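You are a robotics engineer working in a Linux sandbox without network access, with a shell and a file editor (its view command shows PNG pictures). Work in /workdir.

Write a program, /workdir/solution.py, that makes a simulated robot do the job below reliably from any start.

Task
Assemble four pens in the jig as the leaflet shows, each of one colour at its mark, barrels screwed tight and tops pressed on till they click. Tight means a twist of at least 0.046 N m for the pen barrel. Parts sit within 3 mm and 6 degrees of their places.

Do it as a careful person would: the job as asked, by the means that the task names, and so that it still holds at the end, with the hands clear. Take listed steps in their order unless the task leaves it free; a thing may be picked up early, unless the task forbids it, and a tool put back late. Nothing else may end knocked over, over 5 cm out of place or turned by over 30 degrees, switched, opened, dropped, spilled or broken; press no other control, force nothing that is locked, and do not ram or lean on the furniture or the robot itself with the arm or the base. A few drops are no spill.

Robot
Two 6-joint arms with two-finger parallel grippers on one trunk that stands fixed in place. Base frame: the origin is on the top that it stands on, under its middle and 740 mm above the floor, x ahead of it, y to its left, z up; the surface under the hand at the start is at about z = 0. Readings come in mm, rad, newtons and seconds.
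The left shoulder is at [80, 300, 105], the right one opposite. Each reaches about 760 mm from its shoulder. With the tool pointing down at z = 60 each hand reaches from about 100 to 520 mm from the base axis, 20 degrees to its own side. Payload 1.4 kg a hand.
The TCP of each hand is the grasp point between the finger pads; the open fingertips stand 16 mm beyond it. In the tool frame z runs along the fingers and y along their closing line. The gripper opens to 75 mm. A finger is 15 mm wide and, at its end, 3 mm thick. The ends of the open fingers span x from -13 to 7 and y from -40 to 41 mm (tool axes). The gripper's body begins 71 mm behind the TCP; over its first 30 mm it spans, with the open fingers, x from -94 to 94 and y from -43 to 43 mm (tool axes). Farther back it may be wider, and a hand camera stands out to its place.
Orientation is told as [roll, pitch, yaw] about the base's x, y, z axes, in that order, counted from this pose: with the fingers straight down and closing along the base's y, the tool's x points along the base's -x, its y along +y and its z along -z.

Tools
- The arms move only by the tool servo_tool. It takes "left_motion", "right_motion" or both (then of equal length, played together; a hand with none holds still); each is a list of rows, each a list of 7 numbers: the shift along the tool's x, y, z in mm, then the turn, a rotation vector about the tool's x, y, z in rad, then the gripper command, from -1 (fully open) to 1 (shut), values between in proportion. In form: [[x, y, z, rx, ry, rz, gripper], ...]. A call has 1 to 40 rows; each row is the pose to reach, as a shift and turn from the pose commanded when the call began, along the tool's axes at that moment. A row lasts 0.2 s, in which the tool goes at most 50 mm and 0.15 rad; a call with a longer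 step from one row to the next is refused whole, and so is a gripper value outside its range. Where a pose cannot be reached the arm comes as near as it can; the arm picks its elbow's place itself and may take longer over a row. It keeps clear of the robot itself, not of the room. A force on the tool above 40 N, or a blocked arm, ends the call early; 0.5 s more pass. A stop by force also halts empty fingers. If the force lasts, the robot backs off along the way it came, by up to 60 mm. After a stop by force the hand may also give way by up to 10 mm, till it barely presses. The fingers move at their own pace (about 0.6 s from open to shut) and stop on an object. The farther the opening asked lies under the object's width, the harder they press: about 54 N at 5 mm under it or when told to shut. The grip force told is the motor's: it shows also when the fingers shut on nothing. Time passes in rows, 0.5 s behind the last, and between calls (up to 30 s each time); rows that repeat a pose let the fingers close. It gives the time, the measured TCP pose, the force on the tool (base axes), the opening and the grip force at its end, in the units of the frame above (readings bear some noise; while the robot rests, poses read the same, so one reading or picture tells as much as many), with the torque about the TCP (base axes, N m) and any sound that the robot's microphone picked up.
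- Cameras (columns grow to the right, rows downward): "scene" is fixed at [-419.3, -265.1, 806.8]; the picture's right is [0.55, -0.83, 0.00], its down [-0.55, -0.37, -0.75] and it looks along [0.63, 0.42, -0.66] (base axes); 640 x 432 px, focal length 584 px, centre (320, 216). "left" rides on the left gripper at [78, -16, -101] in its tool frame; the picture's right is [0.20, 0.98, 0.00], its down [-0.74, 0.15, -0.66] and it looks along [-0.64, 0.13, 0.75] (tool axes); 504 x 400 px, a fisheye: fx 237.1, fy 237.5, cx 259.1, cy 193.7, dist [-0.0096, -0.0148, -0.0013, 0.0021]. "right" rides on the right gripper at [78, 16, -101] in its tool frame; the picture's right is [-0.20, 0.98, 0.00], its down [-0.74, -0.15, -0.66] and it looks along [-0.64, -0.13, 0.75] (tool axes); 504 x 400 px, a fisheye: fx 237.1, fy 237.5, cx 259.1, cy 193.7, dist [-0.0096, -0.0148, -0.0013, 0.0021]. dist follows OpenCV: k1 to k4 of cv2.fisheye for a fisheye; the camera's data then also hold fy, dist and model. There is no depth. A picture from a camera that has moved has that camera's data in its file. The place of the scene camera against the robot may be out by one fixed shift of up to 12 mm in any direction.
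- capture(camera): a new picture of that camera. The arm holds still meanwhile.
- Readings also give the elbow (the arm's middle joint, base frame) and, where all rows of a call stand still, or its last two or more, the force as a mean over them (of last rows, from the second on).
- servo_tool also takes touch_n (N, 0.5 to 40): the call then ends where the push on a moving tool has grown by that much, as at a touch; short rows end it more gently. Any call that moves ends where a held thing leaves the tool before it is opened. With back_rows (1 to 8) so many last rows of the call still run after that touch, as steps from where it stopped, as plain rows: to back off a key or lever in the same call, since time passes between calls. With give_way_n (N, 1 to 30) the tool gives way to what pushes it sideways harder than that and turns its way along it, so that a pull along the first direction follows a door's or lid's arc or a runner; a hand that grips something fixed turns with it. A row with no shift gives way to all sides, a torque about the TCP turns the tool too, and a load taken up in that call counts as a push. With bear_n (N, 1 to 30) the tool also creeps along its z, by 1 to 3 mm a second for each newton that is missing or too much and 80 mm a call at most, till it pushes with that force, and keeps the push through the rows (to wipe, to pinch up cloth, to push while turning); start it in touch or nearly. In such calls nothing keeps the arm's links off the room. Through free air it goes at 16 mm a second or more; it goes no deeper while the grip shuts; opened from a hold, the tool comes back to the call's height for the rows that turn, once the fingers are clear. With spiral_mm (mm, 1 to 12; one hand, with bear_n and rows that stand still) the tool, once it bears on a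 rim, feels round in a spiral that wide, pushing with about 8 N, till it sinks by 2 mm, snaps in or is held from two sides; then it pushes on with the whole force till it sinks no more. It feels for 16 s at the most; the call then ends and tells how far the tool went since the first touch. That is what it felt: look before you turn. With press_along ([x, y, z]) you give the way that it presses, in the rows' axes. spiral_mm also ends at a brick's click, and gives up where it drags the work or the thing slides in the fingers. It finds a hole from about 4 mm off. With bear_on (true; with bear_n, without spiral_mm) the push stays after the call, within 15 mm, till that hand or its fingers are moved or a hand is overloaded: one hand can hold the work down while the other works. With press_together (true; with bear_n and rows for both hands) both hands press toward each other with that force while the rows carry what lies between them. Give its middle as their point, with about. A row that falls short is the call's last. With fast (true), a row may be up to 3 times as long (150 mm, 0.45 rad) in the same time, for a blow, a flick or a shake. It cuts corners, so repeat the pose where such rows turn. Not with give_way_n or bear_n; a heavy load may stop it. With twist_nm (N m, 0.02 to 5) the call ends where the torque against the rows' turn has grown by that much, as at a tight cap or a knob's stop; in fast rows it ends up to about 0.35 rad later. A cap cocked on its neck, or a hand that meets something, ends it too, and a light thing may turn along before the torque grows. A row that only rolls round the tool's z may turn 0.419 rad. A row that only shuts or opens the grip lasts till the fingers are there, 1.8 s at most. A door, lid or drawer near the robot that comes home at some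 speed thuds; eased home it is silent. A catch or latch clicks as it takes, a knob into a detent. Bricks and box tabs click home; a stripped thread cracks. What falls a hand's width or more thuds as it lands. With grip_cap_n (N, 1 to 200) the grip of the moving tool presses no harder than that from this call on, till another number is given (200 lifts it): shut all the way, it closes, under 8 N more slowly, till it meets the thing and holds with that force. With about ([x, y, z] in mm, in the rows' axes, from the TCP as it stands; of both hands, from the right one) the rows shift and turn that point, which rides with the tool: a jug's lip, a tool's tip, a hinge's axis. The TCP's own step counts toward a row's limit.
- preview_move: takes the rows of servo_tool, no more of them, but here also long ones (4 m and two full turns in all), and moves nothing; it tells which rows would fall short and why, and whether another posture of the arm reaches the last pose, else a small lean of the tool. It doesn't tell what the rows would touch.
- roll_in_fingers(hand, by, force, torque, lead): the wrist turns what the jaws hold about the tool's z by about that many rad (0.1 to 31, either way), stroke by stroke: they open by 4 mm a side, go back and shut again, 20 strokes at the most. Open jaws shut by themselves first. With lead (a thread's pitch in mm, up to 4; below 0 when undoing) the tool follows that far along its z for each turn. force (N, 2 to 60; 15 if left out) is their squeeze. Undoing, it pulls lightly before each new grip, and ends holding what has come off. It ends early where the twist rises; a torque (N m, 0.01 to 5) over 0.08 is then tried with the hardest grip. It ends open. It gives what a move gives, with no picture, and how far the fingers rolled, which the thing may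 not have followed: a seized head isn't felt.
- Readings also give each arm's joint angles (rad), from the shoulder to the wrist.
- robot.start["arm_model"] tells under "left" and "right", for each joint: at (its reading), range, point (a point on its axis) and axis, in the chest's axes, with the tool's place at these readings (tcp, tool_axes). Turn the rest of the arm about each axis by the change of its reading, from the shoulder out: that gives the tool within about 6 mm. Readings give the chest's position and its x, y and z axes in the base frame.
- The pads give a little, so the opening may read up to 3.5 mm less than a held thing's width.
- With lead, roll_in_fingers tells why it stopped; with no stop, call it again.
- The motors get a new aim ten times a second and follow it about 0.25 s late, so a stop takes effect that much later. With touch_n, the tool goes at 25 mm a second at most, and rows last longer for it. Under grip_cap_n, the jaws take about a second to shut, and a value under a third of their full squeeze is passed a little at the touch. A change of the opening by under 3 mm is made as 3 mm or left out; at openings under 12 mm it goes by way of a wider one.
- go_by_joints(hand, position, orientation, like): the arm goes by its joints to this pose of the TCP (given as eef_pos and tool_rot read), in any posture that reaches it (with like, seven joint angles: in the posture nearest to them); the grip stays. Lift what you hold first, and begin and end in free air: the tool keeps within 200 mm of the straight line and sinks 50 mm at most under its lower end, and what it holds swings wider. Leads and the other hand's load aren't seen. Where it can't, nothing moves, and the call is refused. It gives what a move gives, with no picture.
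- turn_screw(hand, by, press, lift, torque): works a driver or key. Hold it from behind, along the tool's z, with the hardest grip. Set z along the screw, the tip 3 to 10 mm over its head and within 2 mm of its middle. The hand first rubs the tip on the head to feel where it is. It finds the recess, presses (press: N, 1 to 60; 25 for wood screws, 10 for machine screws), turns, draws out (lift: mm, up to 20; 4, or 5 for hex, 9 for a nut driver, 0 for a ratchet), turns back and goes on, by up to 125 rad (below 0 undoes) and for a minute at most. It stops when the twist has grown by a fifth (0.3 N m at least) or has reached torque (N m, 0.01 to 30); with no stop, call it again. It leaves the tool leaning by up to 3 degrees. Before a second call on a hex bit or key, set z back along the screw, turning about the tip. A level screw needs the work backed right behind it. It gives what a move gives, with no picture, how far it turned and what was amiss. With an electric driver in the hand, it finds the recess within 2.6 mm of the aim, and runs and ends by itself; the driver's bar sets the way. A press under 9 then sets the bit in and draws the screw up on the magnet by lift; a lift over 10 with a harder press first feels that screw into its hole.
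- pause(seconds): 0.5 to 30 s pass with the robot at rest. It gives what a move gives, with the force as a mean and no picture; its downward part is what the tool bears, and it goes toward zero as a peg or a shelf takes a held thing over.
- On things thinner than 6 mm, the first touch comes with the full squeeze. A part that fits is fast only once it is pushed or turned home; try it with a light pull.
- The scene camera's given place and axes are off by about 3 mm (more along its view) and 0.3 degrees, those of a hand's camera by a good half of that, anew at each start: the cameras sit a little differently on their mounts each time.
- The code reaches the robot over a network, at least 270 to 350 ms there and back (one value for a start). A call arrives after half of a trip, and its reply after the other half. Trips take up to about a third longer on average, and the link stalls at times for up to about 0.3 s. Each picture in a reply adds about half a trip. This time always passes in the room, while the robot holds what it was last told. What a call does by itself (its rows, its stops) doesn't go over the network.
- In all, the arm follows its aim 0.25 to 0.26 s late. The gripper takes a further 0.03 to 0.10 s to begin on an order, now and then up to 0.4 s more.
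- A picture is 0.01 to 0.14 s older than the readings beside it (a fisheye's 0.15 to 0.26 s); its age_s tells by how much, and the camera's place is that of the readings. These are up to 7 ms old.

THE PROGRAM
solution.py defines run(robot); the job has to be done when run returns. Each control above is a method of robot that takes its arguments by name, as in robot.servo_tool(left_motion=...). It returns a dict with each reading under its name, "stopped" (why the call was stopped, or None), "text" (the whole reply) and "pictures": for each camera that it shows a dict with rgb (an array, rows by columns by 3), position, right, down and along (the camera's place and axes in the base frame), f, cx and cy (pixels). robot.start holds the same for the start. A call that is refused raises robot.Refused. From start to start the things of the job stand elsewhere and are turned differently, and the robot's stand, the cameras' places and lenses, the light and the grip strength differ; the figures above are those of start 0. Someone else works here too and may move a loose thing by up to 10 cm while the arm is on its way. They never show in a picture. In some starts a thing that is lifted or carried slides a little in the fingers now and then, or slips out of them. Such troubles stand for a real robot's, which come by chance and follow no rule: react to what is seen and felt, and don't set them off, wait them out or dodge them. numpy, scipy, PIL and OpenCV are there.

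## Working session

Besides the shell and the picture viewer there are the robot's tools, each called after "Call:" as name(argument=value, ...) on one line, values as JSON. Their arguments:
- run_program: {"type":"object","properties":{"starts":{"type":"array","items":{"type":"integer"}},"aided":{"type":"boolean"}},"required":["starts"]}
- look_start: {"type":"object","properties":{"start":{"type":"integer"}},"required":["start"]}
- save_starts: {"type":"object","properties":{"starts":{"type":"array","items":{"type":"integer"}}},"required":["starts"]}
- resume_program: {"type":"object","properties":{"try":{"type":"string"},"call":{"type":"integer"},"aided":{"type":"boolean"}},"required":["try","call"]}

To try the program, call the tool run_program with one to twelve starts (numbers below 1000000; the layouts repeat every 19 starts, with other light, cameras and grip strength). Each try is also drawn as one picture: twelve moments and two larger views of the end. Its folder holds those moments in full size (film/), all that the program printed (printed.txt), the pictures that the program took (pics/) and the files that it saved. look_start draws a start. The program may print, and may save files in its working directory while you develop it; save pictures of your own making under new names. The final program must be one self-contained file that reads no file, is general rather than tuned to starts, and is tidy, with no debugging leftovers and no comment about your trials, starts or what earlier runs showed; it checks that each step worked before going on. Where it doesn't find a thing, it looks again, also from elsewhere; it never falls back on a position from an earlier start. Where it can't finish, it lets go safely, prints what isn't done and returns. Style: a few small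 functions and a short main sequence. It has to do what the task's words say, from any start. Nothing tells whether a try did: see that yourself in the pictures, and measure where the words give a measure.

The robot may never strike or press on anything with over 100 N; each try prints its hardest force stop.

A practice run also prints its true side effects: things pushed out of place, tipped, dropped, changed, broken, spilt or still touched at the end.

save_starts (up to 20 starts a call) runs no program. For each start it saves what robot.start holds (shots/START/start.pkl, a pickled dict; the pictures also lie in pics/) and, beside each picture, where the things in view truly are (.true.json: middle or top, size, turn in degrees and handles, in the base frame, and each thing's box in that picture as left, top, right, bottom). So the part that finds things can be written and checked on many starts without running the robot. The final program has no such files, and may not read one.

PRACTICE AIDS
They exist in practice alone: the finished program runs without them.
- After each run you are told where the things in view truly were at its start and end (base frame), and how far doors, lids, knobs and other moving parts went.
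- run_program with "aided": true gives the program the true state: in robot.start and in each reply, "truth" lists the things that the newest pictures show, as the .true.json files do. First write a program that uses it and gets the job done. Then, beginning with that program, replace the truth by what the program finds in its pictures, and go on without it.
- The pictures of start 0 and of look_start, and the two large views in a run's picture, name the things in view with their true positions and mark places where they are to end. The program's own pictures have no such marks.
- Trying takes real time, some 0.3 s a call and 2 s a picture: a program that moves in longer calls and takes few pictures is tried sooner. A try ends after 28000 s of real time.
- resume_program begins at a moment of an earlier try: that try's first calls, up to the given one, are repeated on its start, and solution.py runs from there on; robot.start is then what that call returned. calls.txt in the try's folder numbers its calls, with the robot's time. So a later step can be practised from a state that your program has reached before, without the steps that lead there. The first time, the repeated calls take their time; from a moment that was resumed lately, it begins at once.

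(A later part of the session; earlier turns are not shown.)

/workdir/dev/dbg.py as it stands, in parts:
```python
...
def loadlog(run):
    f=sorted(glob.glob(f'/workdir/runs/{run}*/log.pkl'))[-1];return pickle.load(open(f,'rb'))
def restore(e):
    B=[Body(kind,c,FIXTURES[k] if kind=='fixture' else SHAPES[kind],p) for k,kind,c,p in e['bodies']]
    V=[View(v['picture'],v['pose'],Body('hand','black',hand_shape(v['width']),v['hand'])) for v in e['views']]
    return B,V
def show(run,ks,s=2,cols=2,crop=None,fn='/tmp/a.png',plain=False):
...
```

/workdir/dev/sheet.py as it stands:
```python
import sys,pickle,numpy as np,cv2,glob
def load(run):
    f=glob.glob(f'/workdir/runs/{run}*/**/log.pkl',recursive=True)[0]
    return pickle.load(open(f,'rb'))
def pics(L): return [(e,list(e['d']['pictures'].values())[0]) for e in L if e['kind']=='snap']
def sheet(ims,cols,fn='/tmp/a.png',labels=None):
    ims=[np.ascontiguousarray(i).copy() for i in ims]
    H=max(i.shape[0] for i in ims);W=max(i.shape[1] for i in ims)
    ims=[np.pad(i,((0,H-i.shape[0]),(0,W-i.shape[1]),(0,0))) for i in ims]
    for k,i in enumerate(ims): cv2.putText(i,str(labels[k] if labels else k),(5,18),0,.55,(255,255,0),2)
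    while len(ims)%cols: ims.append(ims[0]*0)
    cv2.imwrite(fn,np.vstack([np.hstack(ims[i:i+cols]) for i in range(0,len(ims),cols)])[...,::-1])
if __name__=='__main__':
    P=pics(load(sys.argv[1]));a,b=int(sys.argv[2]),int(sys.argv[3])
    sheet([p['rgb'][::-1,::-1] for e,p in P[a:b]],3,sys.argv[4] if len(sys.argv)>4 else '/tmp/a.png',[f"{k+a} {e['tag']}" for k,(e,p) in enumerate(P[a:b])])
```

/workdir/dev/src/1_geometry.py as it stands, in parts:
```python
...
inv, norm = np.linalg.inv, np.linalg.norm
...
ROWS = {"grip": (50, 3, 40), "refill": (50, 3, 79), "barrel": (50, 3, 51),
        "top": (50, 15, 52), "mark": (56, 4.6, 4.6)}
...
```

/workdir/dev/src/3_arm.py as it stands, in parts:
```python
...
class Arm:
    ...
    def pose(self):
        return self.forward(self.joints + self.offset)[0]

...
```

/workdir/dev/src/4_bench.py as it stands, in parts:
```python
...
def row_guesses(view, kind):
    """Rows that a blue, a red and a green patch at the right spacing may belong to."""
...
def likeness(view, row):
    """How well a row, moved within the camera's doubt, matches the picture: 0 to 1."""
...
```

```bash
cd /workdir/dev; cat e2.py hook.py build.py ed.py dbg.py; ls /workdir /workdir/runs 2>/dev/null
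```

```text
def truth(b, name, near):
    T = [t for v in b.views for t in (v.truth or []) if name in t['name']]
    if T:
        t = min(T, key=lambda t: norm(np.array(t['centre'][:2]) - near[:2] + SHIFT[0]))
        return t['centre'], t['yaw'], t['tilt'], t['foot_top_z']
SHIFT = [np.zeros(2)]
SPEC = {  # pinch height, yaw step, foot (leading end), squeeze, pick heading, rack clearance, travel height
    'grip': dict(pinch=42, step=np.pi / 3, nose=0, force=25, heading=-0.6, lift=32, height=130),
    'refill': dict(pinch=86, step=0.01, nose=0, force=20, heading=-0.5, lift=32, height=200),
    'barrel': dict(pinch=59, step=0.01, nose=0, force=25, heading=0.7, lift=34, height=195),
    'top': dict(pinch=40, step=2 * np.pi, nose=22, force=50, heading=1.22, lift=38, height=200)}
def turned(pose, hold, heading, step):
    now = bearing(-(pose @ inv(hold))[:3, 0])
    return pose @ frame(turn=Z * step * np.round(wrap(heading - now) / step))
def upright(point, like): return frame(point, Z * bearing(like[:3, 0]))
def mouth(b, kind, colour):
    s = b.socket(colour); pen = b.pens[colour]
    return upright({'grip': lambda: apply(s, 34 * Z), 'refill': lambda: pen[0].point(60), 'barrel': lambda: pen[1].point(98), 'top': lambda: pen[2].point(70)}[kind](), s @ frame(turn=Z * np.pi / 2))
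def watch(b, eye, m):
    side = np.sign(eye.pivots[0, 1])
    eye.move(eye.travel(frame((m[0, 3] + 20, m[1, 3] + side * 215, max(140, m[2, 3] + 50))) @ attitude(-side * 0.55, 0.3), 170))
def pick(b, arm, part):
    sp = SPEC[part.kind]; m = mouth(b, part.kind, part.colour)
    for tilt in np.arange(0.1, 0.8, 0.04):
        hold = PINCH @ inv(attitude(0, tilt)) @ frame(-Z * sp['pinch'])
        if part.kind == 'top': hold = hold @ frame(turn=-Z * sp['heading'])
        src = turned(upright(part.point(0), part.pose), hold, sp['heading'], sp['step'])
        dst = turned(m, hold, arm.heading(m), sp['step'])
        if min(arm.margin(frame(Z * up) @ p @ inv(hold)) for p, up in ((src, sp['lift']), (dst, 12))) > 0.08: break
    def grasp(): return upright(part.point(sp['pinch']) - Z * sp['pinch'], src) @ inv(hold)
    print('PICK', part, 'tilt', np.degrees(tilt).round(), 'heading', np.degrees(bearing(-grasp()[:3, 0])).round())
    arm.opening = 40
    arm.move(arm.travel(frame(Z * 35) @ grasp(), 170))
    b.look([arm]); snap(b, 'hover ' + part.kind); print('  ', (grasp() - arm.pose)[:3, 3], 1000 * arm.offset)
    for k in range(4):
        arm.settle(arm.line(grasp(), 12))
        b.look([arm], [play_of([part], part.pose, (0.5, 0.5, 0), (0.01, 0.01, 0))]); snap(b, 'at ' + part.kind)
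        e = (inv(arm.pose) @ grasp())[:3, 3]; print('  ', e, 1000 * arm.offset, b.support[part].round())
        if (abs(e) < (1.5, 1.0, 1.5)).all(): break
    hold = inv(arm.pose) @ part.pose
    arm.grip(0, sp['force']); print('   width', arm.width, arm.reply[arm.side + '_gripper_force'])
    hold[1, 3] -= (hold @ frame(Z * sp['pinch']))[1, 3]
    arm.held, arm.hold = part, hold
    arm.move(arm.line(frame(Z * sp['lift']) @ arm.forward(arm.aim + arm.offset)[0], 5))
def aim(b, arm, eye, part, above, tol):
    sp = SPEC[part.kind]
    def goal():
        m = mouth(b, part.kind, part.colour)
        m = turned(m, arm.hold, arm.heading(m), sp['step'])
        return m @ frame(Z * (above - sp['nose']))
    def miss(): return apply(arm.pose @ arm.hold, Z * sp['nose']) - apply(goal(), Z * sp['nose'])
    for k in range(5):
        for j in range(4):
            arm.settle(arm.line(goal() @ inv(arm.hold), 8)); print('      read', miss())
            if norm(miss()[:2]) < tol: break
        b.look([arm, eye]); snap(b, 'aim ' + part.kind)
        print('   miss', miss(), 'lean', part.pose[:2, 2], 'hold', apply(inv(PINCH) @ arm.hold, Z * sp['pinch']), b.support[part].round(), mouth(b, part.kind, part.colour)[:3, 3])
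        if norm(miss()[:2]) < tol * 1.3: break
    return goal()
def push(arm, pose, pace, shake=0., hold=6):
    path = arm.line(pose @ inv(arm.hold), pace); cmds = arm.lead(path); cmds += cmds[-1:] * hold
    arm.follow([q + FRICTION * shake * (-1) ** (k // 2) for k, q in enumerate(cmds)] + path[-1:])
    print('   push', (arm.pose @ arm.hold)[:3, 3], 'to', pose[:3, 3], 'F', arm.reply[arm.side + '_wrist_force'], 'dq', 1000 * (arm.joints - arm.aim), arm.width)
def place(b, arm, eye, part):
    sp = SPEC[part.kind]; kind = part.kind; pen = b.pens[part.colour]
    m = mouth(b, kind, part.colour); m = turned(m, arm.hold, arm.heading(m), sp['step'])
    arm.move(arm.travel(m @ frame(Z * 12) @ inv(arm.hold), sp['height']))
    b.look([arm, eye]); snap(b, 'over ' + kind)
    print('   hold', apply(inv(PINCH) @ arm.hold, Z * sp['pinch']), arm.hold[:3, 2], b.support[part].round())
    g = aim(b, arm, eye, part, 5, {'grip': 1, 'refill': .8, 'barrel': .8, 'top': .6}[kind])
    s = b.socket(part.colour)
    def at(p, z): return upright(np.r_[p[:2], z], g)
    if kind == 'grip':
        push(arm, at(s[:3, 3], 20), 2, 0, 2); push(arm, at(s[:3, 3], 1), 2, 0.6)
    if kind == 'refill':
        push(arm, at(pen[0].point(60), 50), 2, 0, 2); push(arm, at(pen[0].point(20), 20), 3, 0, 2); push(arm, at(pen[0].point(0), 1), 2, 0.5)
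    if kind == 'barrel':
        push(arm, at(pen[1].point(98), 90), 2, 0, 2); push(arm, at(pen[0].point(60), 69), 3, 0, 2); push(arm, at(pen[0].point(60), 53), 1, 0.6, 12)
    if kind == 'top':
        z = pen[2].point(70)[2] - 30
        push(arm, at(pen[2].point(70), z + 6), 1, 0, 2); push(arm, at(pen[2].point(70), z), 1, 0.6)
        b.look([arm, eye]); snap(b, 'set ' + kind); print('   ', part.point(0), truth(b, kind, part.point(0)))
        push(arm, at(pen[2].point(70), z - 10), 1, 0.); push(arm, at(pen[2].point(70), z - 20), 1, 0.)
        b.look([arm, eye]); snap(b, 'pressed ' + kind); print('   ', part.point(0), truth(b, kind, part.point(0)))
        arm.move([arm.joints])
    b.look([arm, eye]); snap(b, 'in ' + kind); print('   ', part.point(0), part.pose[:2, 2], truth(b, kind, part.point(0)))
    arm.grip(36); arm.held = None; pen.append(part)
    arm.move(arm.line(frame(Z * 25) @ arm.forward(arm.aim + arm.offset)[0], 8))
    b.look([arm, eye], [play_of([part], part.pose, (1, 1, 3), (.02, .02, 0))]); snap(b, 'left ' + kind); print('   ', part.point(0), part.pose[:2, 2], s[:3, 3], truth(b, kind, part.point(0)))
def screw(b, colour):
    part = b.pens[colour][2]
    arm, eye = sorted(b.arms, key=lambda a: norm((part.point(0) - a.pivots[0])[:2]))
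    watch(b, eye, mouth(b, 'top', colour))
    def grasp(): return frame(part.point(59)) @ attitude(arm.heading(part.pose), 0) @ inv(PINCH)
    arm.opening = 36
    arm.move(arm.travel(arm.raised(grasp(), grasp()[2, 3] + 30), 170))
    b.look([arm, eye]); snap(b, 'hover screw')
    for k in range(4):
        arm.settle(arm.line(grasp(), 12))
        b.look([arm, eye]); snap(b, 'at screw')
        e = (inv(arm.pose) @ grasp())[:3, 3]; print('  ', e, 1000 * arm.offset, b.support[part].round())
        if (abs(e) < (1., 1.0, 1.5)).all(): break
    for k in range(5):
        d = arm.robot.roll_in_fingers(hand=arm.side, by=6.3, force=15, torque=0.07, lead=0.8)
        arm.read(d); arm.resync(); print([l for l in d['text'].split('\n') if not l.startswith(('left', 'right', 'chest'))], d[arm.side + '_ft_torque'], arm.width, arm.pose[:3, 3], {k: v for k, v in d.items() if not k.startswith(('left', 'right', 'chest', 'text', 'truth'))})
        b.look([arm, eye]); snap(b, 'screwed'); print('   ', part.point(0), part.pose[:2, 2], truth(b, 'barrel', part.point(0)))
        if 'twist' in d['text'] and k > 0: break
    arm.grip(36)
    arm.move(arm.line(arm.raised(arm.pose, arm.pose[2, 3] + 35), 8))
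def run(robot):
    robot = Spy(robot)
    try:
        b = Bench(robot)
        for a in b.arms:
            a.move(a.line(frame((330, a.pose[1, 3], 180)) @ attitude(0, 0.3)))
        b.survey()
        L, R = b.arms
        for kind, arm, eye in (('grip', L, R), ('refill', L, R), ('barrel', R, L), ('top', R, L)):
            for colour in ('black', 'red'):
                part = b.part(kind, colour)
                watch(b, eye, mouth(b, kind, colour))
                pick(b, arm, part)
                place(b, arm, eye, part)
                if kind == 'barrel': screw(b, colour)
    finally:
        dump()
import sys, pickle, copy, time
np.set_printoptions(suppress=True, linewidth=200, precision=2)
LOG = []
def snap(bench, tag, views=None):
    views = views or bench.views
    LOG.append(dict(tag=tag, time=bench.arms[0].reply.get('time'),
        views=[dict(picture=v.picture, pose=v.pose.copy(), hand=v.hand.pose.copy(), width=v.width if hasattr(v,'width') else 75, side=v.arm.side, joints=v.joints, truth=getattr(v,'truth',None)) for v in views],
        bodies=[(k, b.kind, b.colour, b.pose.copy()) for k, row in bench.rows.items() for b in row],
        arms=[dict(offset=a.offset.copy(), mount=a.mount, held=str(a.held), hold=a.hold, aim=a.aim, joints=a.joints) for a in bench.arms]))
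    print('   [snap %d %s]' % (len(LOG) - 1, tag))
CALLS = []
class Spy:
    def __init__(s, robot): s.r = robot; s.start = robot.start; s.Refused = robot.Refused; s.last = None
    def __getattr__(s, name):
        def call(**kw):
            d = getattr(s.r, name)(**kw); s.last = d
            CALLS.append((name, kw, {k: v for k, v in d.items() if k != 'pictures'}))
            if d.get('stopped'): print('   STOP', name, d['stopped'])
            extra = [l for l in d.get('text', '').split('\n') if any(w in l.lower() for w in ('sound', 'heard', 'click', 'thud', 'crack', 'short', 'slip', 'left the'))]
            if extra: print('   TEXT', len(CALLS), extra)
            return d
        return call
_view = Arm.view
def view_(s):
    v = _view(s); v.width = s.width; v.truth = s.robot.last.get('truth'); return v
Arm.view = view_
_centre = Bench.centre
def centre_(s, views):
    _centre(s, views); snap(s, 'survey', views)
    for k, row in s.rows.items():
        print(k, row[0].pose[:2, 3], np.degrees(bearing(row[0].pose[:, 0])).round(1), [b.colour for b in row[1:]],
              np.degrees([bearing(b.pose[:, 0]) for b in row[1:]]) % 60 if k == 'grip' else '')
    for v in views: print(v.arm.side, 1000 * (v.arm.inverse(v.hand.pose, v.joints) - v.joints))
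    for a in s.arms: print('mount', (a.mount - a.nominal_mount)[:3, 3])
Bench.centre = centre_
def dump():
    pickle.dump(dict(log=LOG, calls=CALLS), open('log.pkl', 'wb'))
import sys,glob
src=''.join(open(f).read() for f in sorted(glob.glob('/workdir/dev/src/*.py')))
open('/workdir/dev/core.py','w').write(src)
extra=''.join('\n\n'+open('/workdir/dev/'+f).read() for f in sys.argv[1:])
open('/workdir/solution.py','w').write(src.rstrip('\n')+'\n'+extra)
def sub(f,a,b):
    f='/workdir/dev/src/'+f
    s=open(f).read();assert s.count(a)==1,(f,a,s.count(a));open(f,'w').write(s.replace(a,b))
def cut(f,a,b,new):
    f='/workdir/dev/src/'+f
    s=open(f).read();i=s.index(a);j=s.index(b,i) if b else len(s);open(f,'w').write(s[:i]+new+s[j:])
from core import *
import pickle,time,glob
from sheet import sheet
np.set_printoptions(suppress=True,linewidth=200,precision=2)
class Fake:
    def __init__(s,start): s.start=start
def overlay(v,bodies,s=3,hand=True,targets=None):
    im=cv2.resize((255*(v.picture['rgb']/255.)**.75).astype('uint8'),None,fx=s,fy=s,interpolation=cv2.INTER_CUBIC)
    B=list(dict.fromkeys(list(bodies)+[v.hand]*hand))
    for b in B:
        for so in b.solids:
            V=apply(b.pose,so.points)
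            P,_=silhouette(V,v.pose[:3,3],1.0)
            ok=v.visible(P,np.full(len(P),hash((b,so))),bodies,0.)
            for p in (v.project(P[ok])+.5)*s-.5: cv2.circle(im,(int(round(p[0])),int(round(p[1]))),0,(255,255,0) if so.dark else (0,255,255),-1)
    return im[::-1,::-1]
def viewof(arm,pic):
    arm.robot.capture=lambda camera:{'pictures':{camera:pic}}
    return arm.view()
def loadlog(run):
    f=sorted(glob.glob(f'/workdir/runs/{run}*/log.pkl'))[-1];return pickle.load(open(f,'rb'))
def restore(e):
    B=[Body(kind,c,FIXTURES[k] if kind=='fixture' else SHAPES[kind],p) for k,kind,c,p in e['bodies']]
    V=[View(v['picture'],v['pose'],Body('hand','black',hand_shape(v['width']),v['hand'])) for v in e['views']]
    return B,V
def show(run,ks,s=2,cols=2,crop=None,fn='/tmp/a.png',plain=False):
    L=loadlog(run)['log'] if isinstance(run,str) else run;ims=[];lab=[]
    for k in ks:
        e=L[k];B,V=restore(e)
        for v,d in zip(V,e['views']):
            im=overlay(v,[] if plain else B+([w.hand for w in V] if len(V)<3 else []),s,hand=not plain)
            if crop is not None:
                if callable(crop): c,w,h=crop(e,B,v,d)
                else: c,w,h=np.array(crop[:2]),crop[2],crop[3]
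                im=cv2.getRectSubPix(np.ascontiguousarray(im),(int(w*s),int(h*s)),tuple(map(float,np.array(c)*s)))
            ims.append(im);lab.append(f"{k} {e['tag']} {d['side']}")
    sheet(ims,cols,fn,lab)
def around(name,height,w,h):
    def f(e,B,v,d):
        b=[b for b in B if str(b)==name][0];return np.array([503,399])-v.project(b.point(height)),w,h
    return f
/workdir:
dev
pics
runs
shots
solution.py
start0

/workdir/runs:
002_start17
003_start0
004_start0
005_start0
005_start1
006_start0
007_start0
```

```bash
cd /workdir; ls runs/007_start0 runs/007_start0/pics | head -60; cat runs/007_start0/printed.txt | head -120; cat runs/007_start0/calls.txt | head -100
```

```text
runs/007_start0:
calls.txt
film
film.png
log.pkl
pics
printed.txt
solution.py

runs/007_start0/pics:
000_left.json
000_left.png
000_right.json
000_right.png
000_scene.json
000_scene.png
005_left.json
005_left.png
007_right.json
007_right.png
010_left.json
010_left.png
012_right.json
012_right.png
015_left.json
015_left.png
017_right.json
017_right.png
021_left.json
021_left.png
023_right.json
023_right.png
026_left.json
026_left.png
030_right.json
030_right.png
033_left.json
033_left.png
036_right.json
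036_right.png
039_left.json
039_left.png
042_right.json
042_right.png
045_left.json
045_left.png
048_right.json
048_right.png
058_left.json
058_left.png
061_left.json
061_left.png
063_left.json
063_left.png
072_left.json
072_left.png
073_right.json
073_right.png
078_left.json
078_left.png
   [snap 0 survey]
barrel [ 290.25 -162.2 ] -0.4 ['black', 'red', 'green', 'blue'] 
top [ 289.89 -232.16] -0.5 ['blue', 'green', 'red', 'black'] 
mark [212.31  17.99] -90.3 ['blue', 'red', 'green', 'black'] 
refill [292.58 263.14] -0.5 ['green', 'blue', 'black', 'red'] 
grip [292.   203.11] -0.5 ['red', 'black', 'blue', 'green'] [15.32 26.57  1.2  17.19]
left [ 15.55  -5.11 -11.66 -40.32  15.5    2.5 ]
right [ -4.36   6.83 -11.09 -19.64  21.98  34.93]
left [ 14.78  -0.01 -10.91 -43.47  19.22   1.81]
right [ -9.05   7.69 -11.49 -19.08  25.33  34.89]
left [ 14.13  -8.56  -9.68 -40.27   9.48  -2.41]
right [ -5.33   4.92  -7.3  -23.37  19.86  36.4 ]
left [ 29.98 -17.7   14.4  -11.43  43.69  35.46]
right [ -5.97   9.71 -14.11 -14.9   23.25  33.69]
left [ 12.81  -0.97 -11.71 -41.75  14.5   -2.36]
right [-10.83   6.94  -7.72 -21.98  24.28  28.82]
left [ 15.63  -9.19  -9.97 -40.38  18.63   1.41]
right [-14.62  12.83 -13.17 -20.     1.57  31.54]
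left [ 16.9    3.53 -12.96 -39.68  19.47   3.03]
right [ -8.24   2.44  -4.31 -19.8   29.41  30.  ]
left [ 21.78 -11.76  -7.38 -44.21  17.92   4.98]
right [-16.17   7.84  -4.9  -26.87   5.69  34.94]
mount [-0.35 -0.94  0.2 ]
mount [ 4.89  2.17 -2.97]
PICK black grip tilt 6.0 heading -33.0
   [snap 1 hover grip]
   [  2.7    0.26 -30.84] [ 15.23  -3.01  -7.94 -46.73  16.09   0.54]
   [snap 2 at grip]
   [-2.12  0.84 -0.93] [ 15.39  -4.35  -6.64 -47.27  16.45   0.35] 30.0
   [snap 3 at grip]
   [-1.03 -0.25  0.54] [ 15.95  -3.56  -6.74 -47.79  17.57   1.01] 31.0
   width 12.4 20.2
   [snap 4 over grip]
   hold [-1.03  0.02 -0.16] [-0.1  0.  -1. ] 31.0
      read [ 0.3   0.99 -0.41]
      read [ 0.16  1.49 -2.03]
      read [ 0.53 -0.01 -1.38]
   [snap 5 aim grip]
   miss [ 0.64  1.24 -0.74] lean [-0.01 -0.  ] hold [-0.97  0.03 -0.62] 31.0 [240.72 -66.14  34.  ]
      read [-0.11  0.2   1.35]
   [snap 6 aim grip]
   miss [-1.12  1.1   1.45] lean [-0. -0.] hold [-0.97  0.03 -0.45] 32.0 [240.72 -66.14  34.  ]
      read [-0.18  1.13 -1.63]
      read [ 1.46 -1.75  2.34]
      read [0.99 0.37 0.13]
      read [ 0.73  1.83 -1.93]
   [snap 7 aim grip]
   miss [-0.14  2.47 -1.74] lean [ 0.   -0.01] hold [-0.97  0.02 -0.65] 31.0 [240.72 -66.14  34.  ]
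      read [-0.   -0.17 -1.59]
   [snap 8 aim grip]
   miss [-1.61  0.63 -1.4 ] lean [ 0.   -0.01] hold [-0.97  0.03 -0.4 ] 27.0 [240.72 -66.14  34.  ]
      read [-0.03  0.64 -2.6 ]
   [snap 9 aim grip]
   miss [-1.56  1.31 -2.47] lean [ 0.   -0.01] hold [-1.04  0.03 -0.45] 31.0 [240.72 -66.14  34.  ]
   push [241.22 -66.51  14.8 ] to [240.72 -66.14  20.  ] F [-1.7, 2.3, -3.2] dq [  0.89   5.31  12.21 -16.08   3.02   0.13] 12.2
   push [241.72 -66.82   3.87] to [240.72 -66.14   1.  ] F [0.4, -0.8, 1.7] dq [-0.58 -9.02  2.5  -3.14  1.58 -0.37] 12.2
   [snap 10 in grip]
    [241.52 -66.7    4.37] [-0.02  0.01] ([230.0, -64.0, 34.0], -91.0, 1, [4.0, 64.0])
   [snap 11 left grip]
    [241.27 -66.24   6.16] [-0.01  0.02] [240.72 -66.14   0.  ] ([230.0, -64.0, 34.0], -91.0, 1, [4.0, 64.0])
   TEXT 82 ['right hand out of reach, approached as far as the arm can: row 2 (row 2: the arm would meet the other arm; short by 5.0 mm and 0.0 rad)']
Traceback (most recent call last):
  File "solution.py", line 882, in run
    watch(b, eye, mouth(b, kind, colour))
    ~~~~~^^^^^^^^^^^^^^^^^^^^^^^^^^^^^^^^
  File "solution.py", line 782, in watch
    eye.move(eye.travel(frame((m[0, 3] + 20, m[1, 3] + side * 215, max(140, m[2, 3] + 50))) @ attitude(-side * 0.55, 0.3), 170))
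             ~~~~~~~~~~^^^^^^^^^^^^^^^^^^^^^^^^^^^^^^^^^^^^^^^^^^^^^^^^^^^^^^^^^^^^^^^^^^^^^^^^^^^^^^^^^^^^^^^^^^^^^^^^^^^^^^^^
  File "solution.py", line 531, in travel
    self.move(self.arc(self.raised(pose, height)))
    ~~~~~~~~~^^^^^^^^^^^^^^^^^^^^^^^^^^^^^^^^^^^^^
  File "solution.py", line 501, in move
    self.follow(commands + commands[-1:] * 2 + path[-1:])
    ~~~~~~~~~~~^^^^^^^^^^^^^^^^^^^^^^^^^^^^^^^^^^^^^^^^^^
  File "solution.py", line 497, in follow
    raise Trouble(f"the {self.side} arm did not get through: {self.reply['stopped'] or 'out of reach'}")
<run_path>.Trouble: the right arm did not get through: out of reach
1 2.1 s servo_tool
2 4.3 s servo_tool
3 7.3 s servo_tool
4 7.6 s capture
5 11.4 s servo_tool
6 11.7 s capture
7 15.4 s servo_tool
8 15.7 s capture
9 19.6 s servo_tool
10 19.9 s capture
11 25.3 s servo_tool
12 25.6 s capture
13 30.1 s servo_tool
14 30.4 s capture
15 35.5 s servo_tool
16 35.8 s capture
17 40.2 s servo_tool
18 40.5 s capture
19 45.4 s servo_tool
20 45.7 s capture
21 50.9 s servo_tool
22 51.2 s capture
23 58.2 s servo_tool
24 58.5 s capture
25 64.6 s servo_tool
26 64.8 s capture
27 73.1 s servo_tool
28 73.4 s capture
29 81.8 s servo_tool
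30 82.1 s capture
31 91.3 s servo_tool
32 91.6 s capture
33 100.4 s servo_tool
34 100.7 s capture
35 108.4 s servo_tool
36 111.2 s servo_tool
37 113.0 s servo_tool
38 114.8 s servo_tool
39 118.8 s servo_tool
40 121.0 s servo_tool
41 121.3 s capture
42 128.1 s servo_tool
43 128.4 s capture
44 134.8 s servo_tool
45 135.1 s capture
46 140.2 s servo_tool
47 143.0 s servo_tool
48 144.8 s servo_tool
49 150.0 s servo_tool
50 151.8 s servo_tool
51 152.1 s capture
52 152.6 s capture
53 159.2 s servo_tool
54 165.2 s servo_tool
55 171.2 s servo_tool
56 171.5 s capture
57 172.0 s capture
58 178.5 s servo_tool
59 178.8 s capture
60 179.3 s capture
61 185.7 s servo_tool
62 191.9 s servo_tool
63 198.0 s servo_tool
64 204.0 s servo_tool
65 204.3 s capture
66 204.8 s capture
67 211.3 s servo_tool
68 211.6 s capture
69 212.2 s capture
70 218.7 s servo_tool
71 219.0 s capture
72 219.5 s capture
73 223.4 s servo_tool
74 227.7 s servo_tool
75 227.9 s capture
76 228.4 s capture
77 232.4 s servo_tool
78 234.6 s servo_tool
79 234.9 s capture
80 235.4 s capture
81 237.7 s servo_tool
82 238.9 s servo_tool
```

View /workdir/start0/pics/000_scene.png

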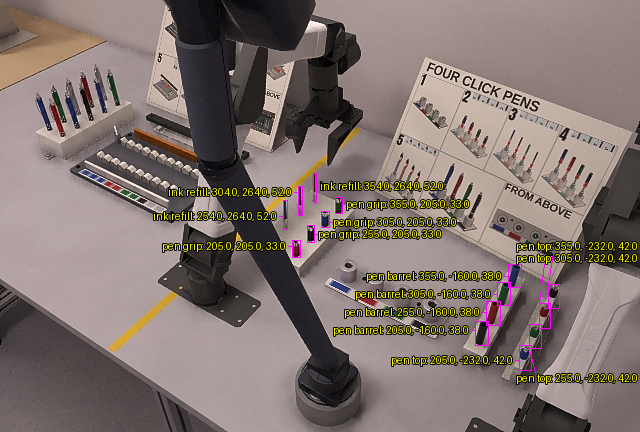

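```bash
cd /workdir/dev; cat > t9.py <<'E'
from dbg import *
show('007',[0],s=1,cols=4)
E
python3 t9.py
```

```text
(no output)
```

View /tmp/a.png

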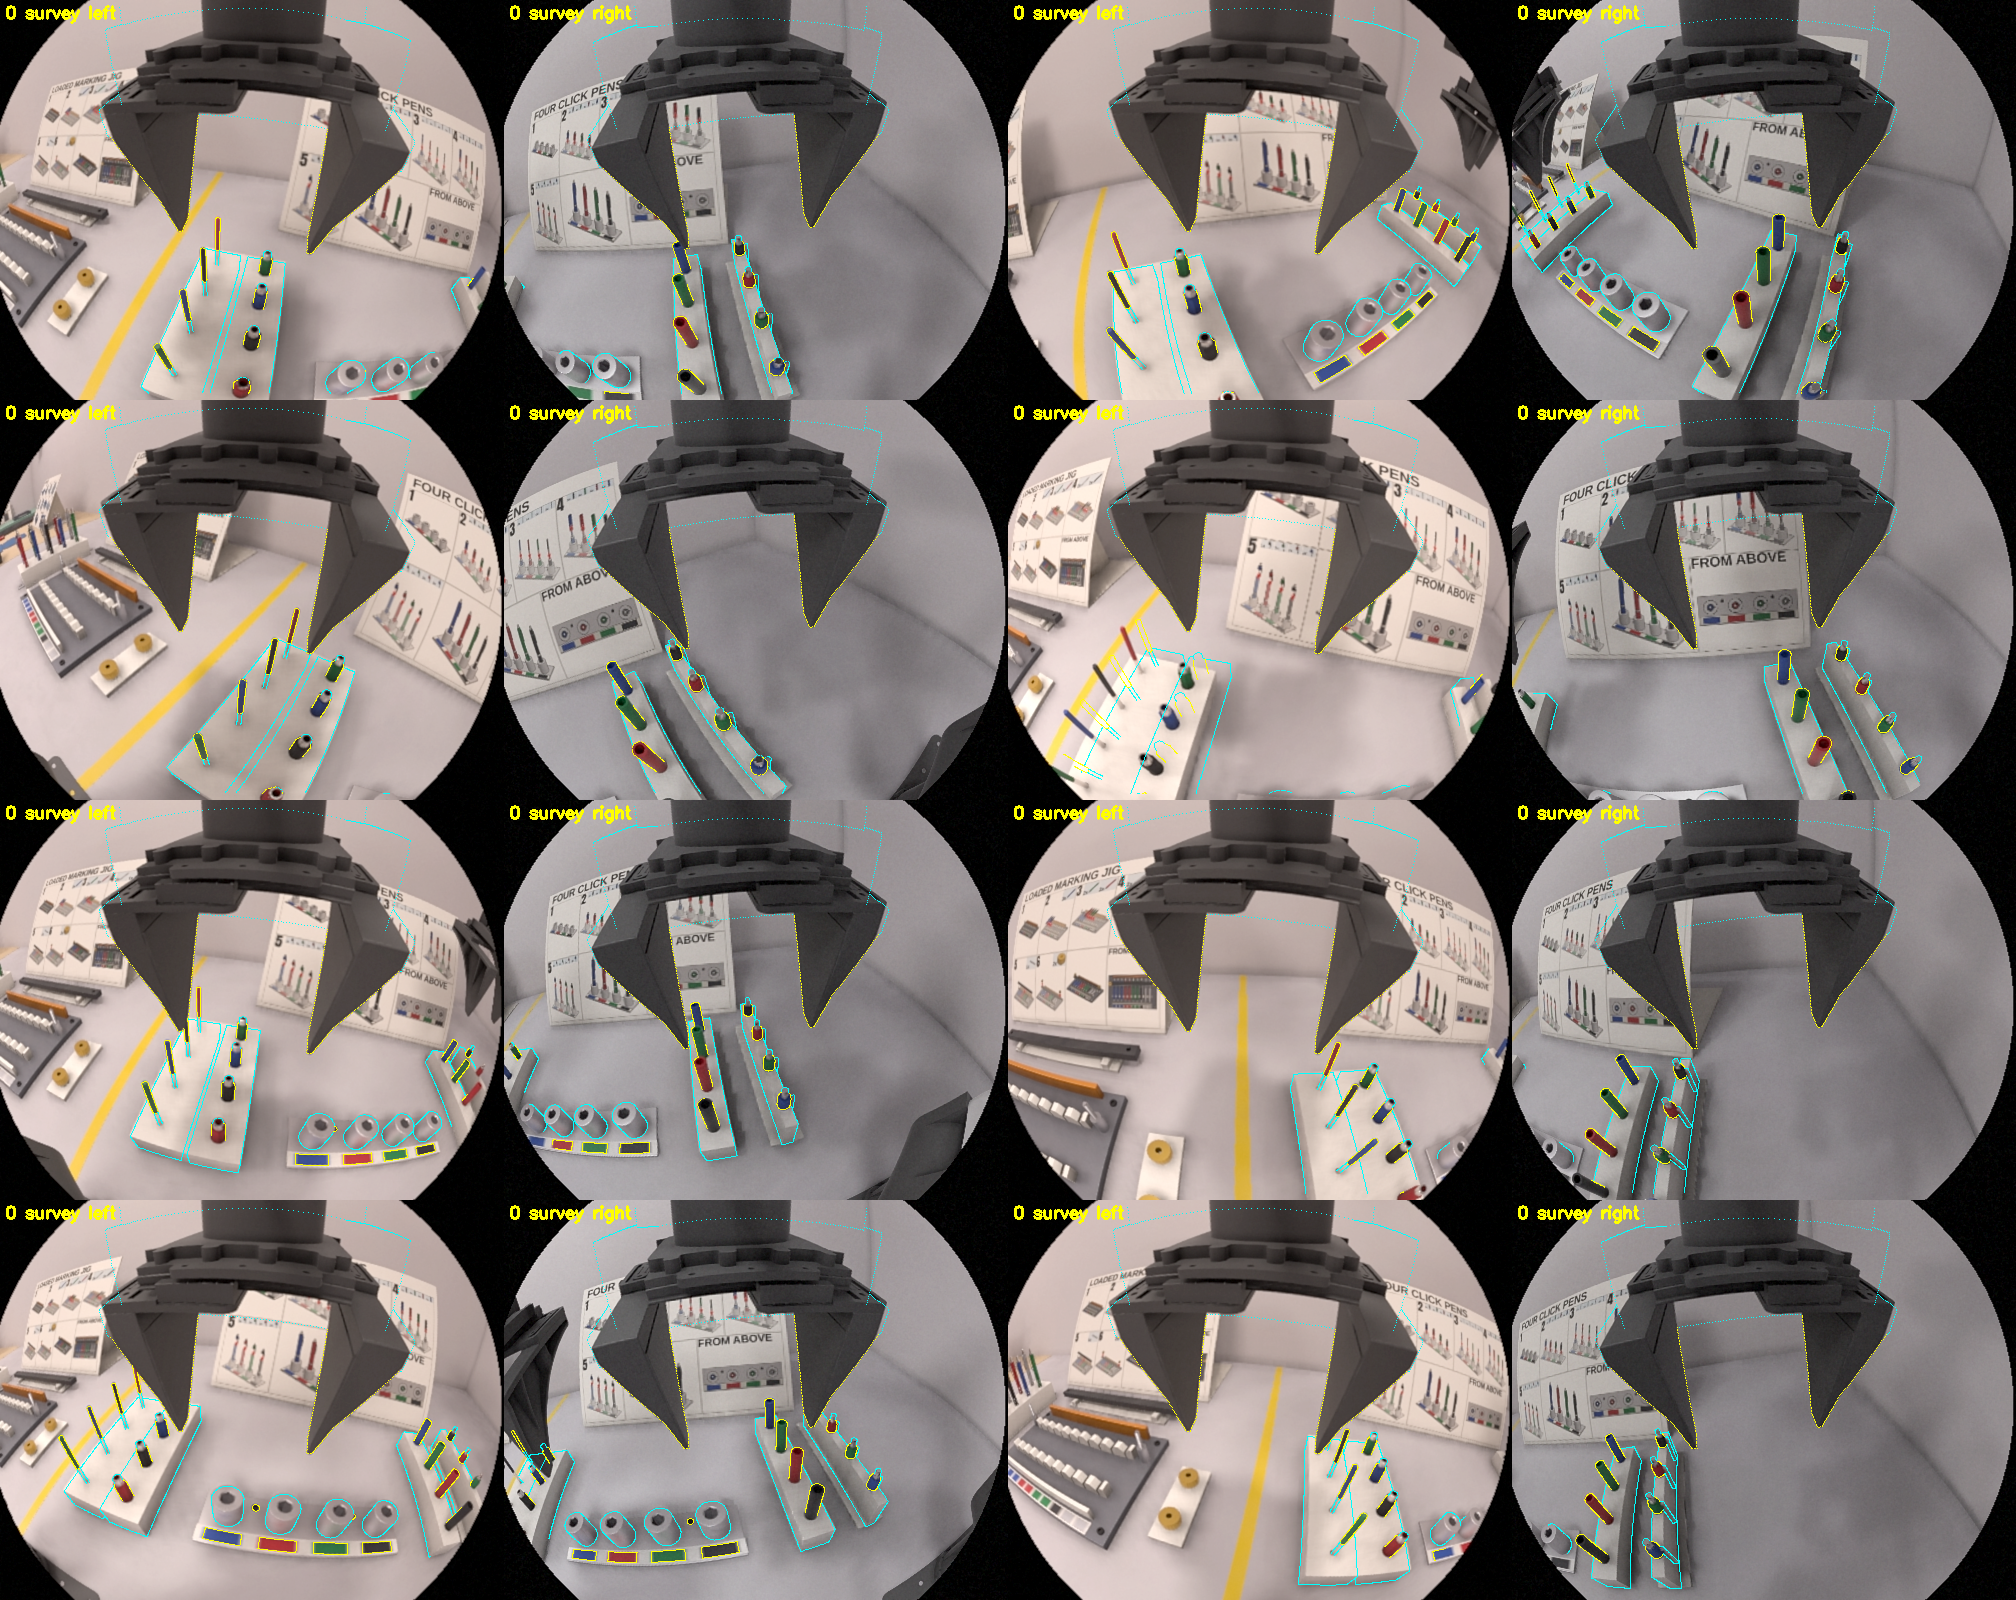

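```bash
cd /workdir/dev; cat > t10.py <<'E'
from dbg import *
L=loadlog('007')['log']
B,V=restore(L[0])
for n,v in enumerate(V):
    t=time.time();out=[]
    for kind in ROWS:
        for row in row_guesses(v,kind):
            if norm((row[0].pose - v.pose)[:2, 3]) < 300:
                s=likeness(v,row)
                if s>0.2: out.append(f"{kind}{row[0].pose[:2,3].round()} {s:.2f}")
    print(n,v.hand.pose[:3,3].round(),out,round(time.time()-t,1))
E
python3 t10.py
```

```text
0 [270. 220. 175.] ['grip[292. 203.] 0.50', 'grip[290. 203.] 0.37', 'refill[291. 263.] 0.66', 'barrel[281. 203.] 0.35', 'barrel[282. 203.] 0.32', 'top[310. 274.] 0.20'] 0.5
1 [ 265. -227.  171.] ['grip[ 294. -233.] 0.46', 'grip[ 304. -157.] 0.50', 'barrel[ 290. -162.] 0.93'] 0.7
2 [280. 164. 153.] ['grip[212.  52.] 0.44', 'barrel[212.  62.] 0.22', 'mark[212.  18.] 0.78'] 0.5
3 [ 279. -173.  145.] ['grip[ 293. -232.] 0.38', 'grip[211. -31.] 0.57', 'grip[ 301. -157.] 0.42', 'barrel[ 284. -231.] 0.24', 'barrel[ 290. -162.] 0.85', 'top[207. -32.] 0.22', 'top[ 299. -159.] 0.33', 'mark[212.  18.] 0.82'] 1.3
4 [268. 265. 155.] ['refill[291. 262.] 0.71', 'barrel[281. 204.] 0.31'] 0.3
5 [ 260. -262.  151.] ['grip[ 294. -233.] 0.47', 'barrel[ 283. -229.] 0.22', 'top[ 290. -232.] 0.67'] 0.8
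6 [322. 139. 161.] [] 0.1
7 [ 316. -127.  167.] ['grip[ 292. -235.] 0.42', 'top[ 290. -232.] 0.78', 'mark[ 318. -258.] 0.21'] 0.9
8 [224. 192. 172.] ['grip[293. 203.] 0.58', 'refill[291. 263.] 0.66', 'barrel[279. 201.] 0.30', 'mark[212.  18.] 0.78', 'mark[213.  74.] 0.57'] 0.7
9 [ 209. -202.  163.] ['grip[ 297. -234.] 0.44', 'grip[ 308. -161.] 0.64', 'barrel[ 291. -162.] 0.83', 'top[ 289. -232.] 0.66', 'top[ 240. -231.] 0.45', 'mark[ 345. -158.] 0.24'] 1.0
10 [318. 345. 166.] [] 0.2
11 [ 308. -324.  166.] ['barrel[ 290. -162.] 0.95'] 0.3
12 [219.  87. 155.] ['barrel[ 291. -163.] 0.86', 'mark[212.  19.] 0.76'] 0.6
13 [ 216. -108.  163.] ['grip[ 311. -171.] 0.46', 'barrel[ 370. -172.] 0.27', 'barrel[ 291. -162.] 0.88', 'top[ 299. -166.] 0.36', 'mark[212.  18.] 0.87'] 1.0
14 [229. 345. 164.] ['grip[294. 202.] 0.64', 'barrel[282. 211.] 0.30', 'top[289. 207.] 0.54'] 0.3
15 [ 232. -336.  162.] ['grip[ 295. -229.] 0.34', 'grip[ 306. -147.] 0.63', 'barrel[ 290. -162.] 0.94', 'top[ 289. -233.] 0.71', 'top[ 298. -155.] 0.41'] 0.8
```

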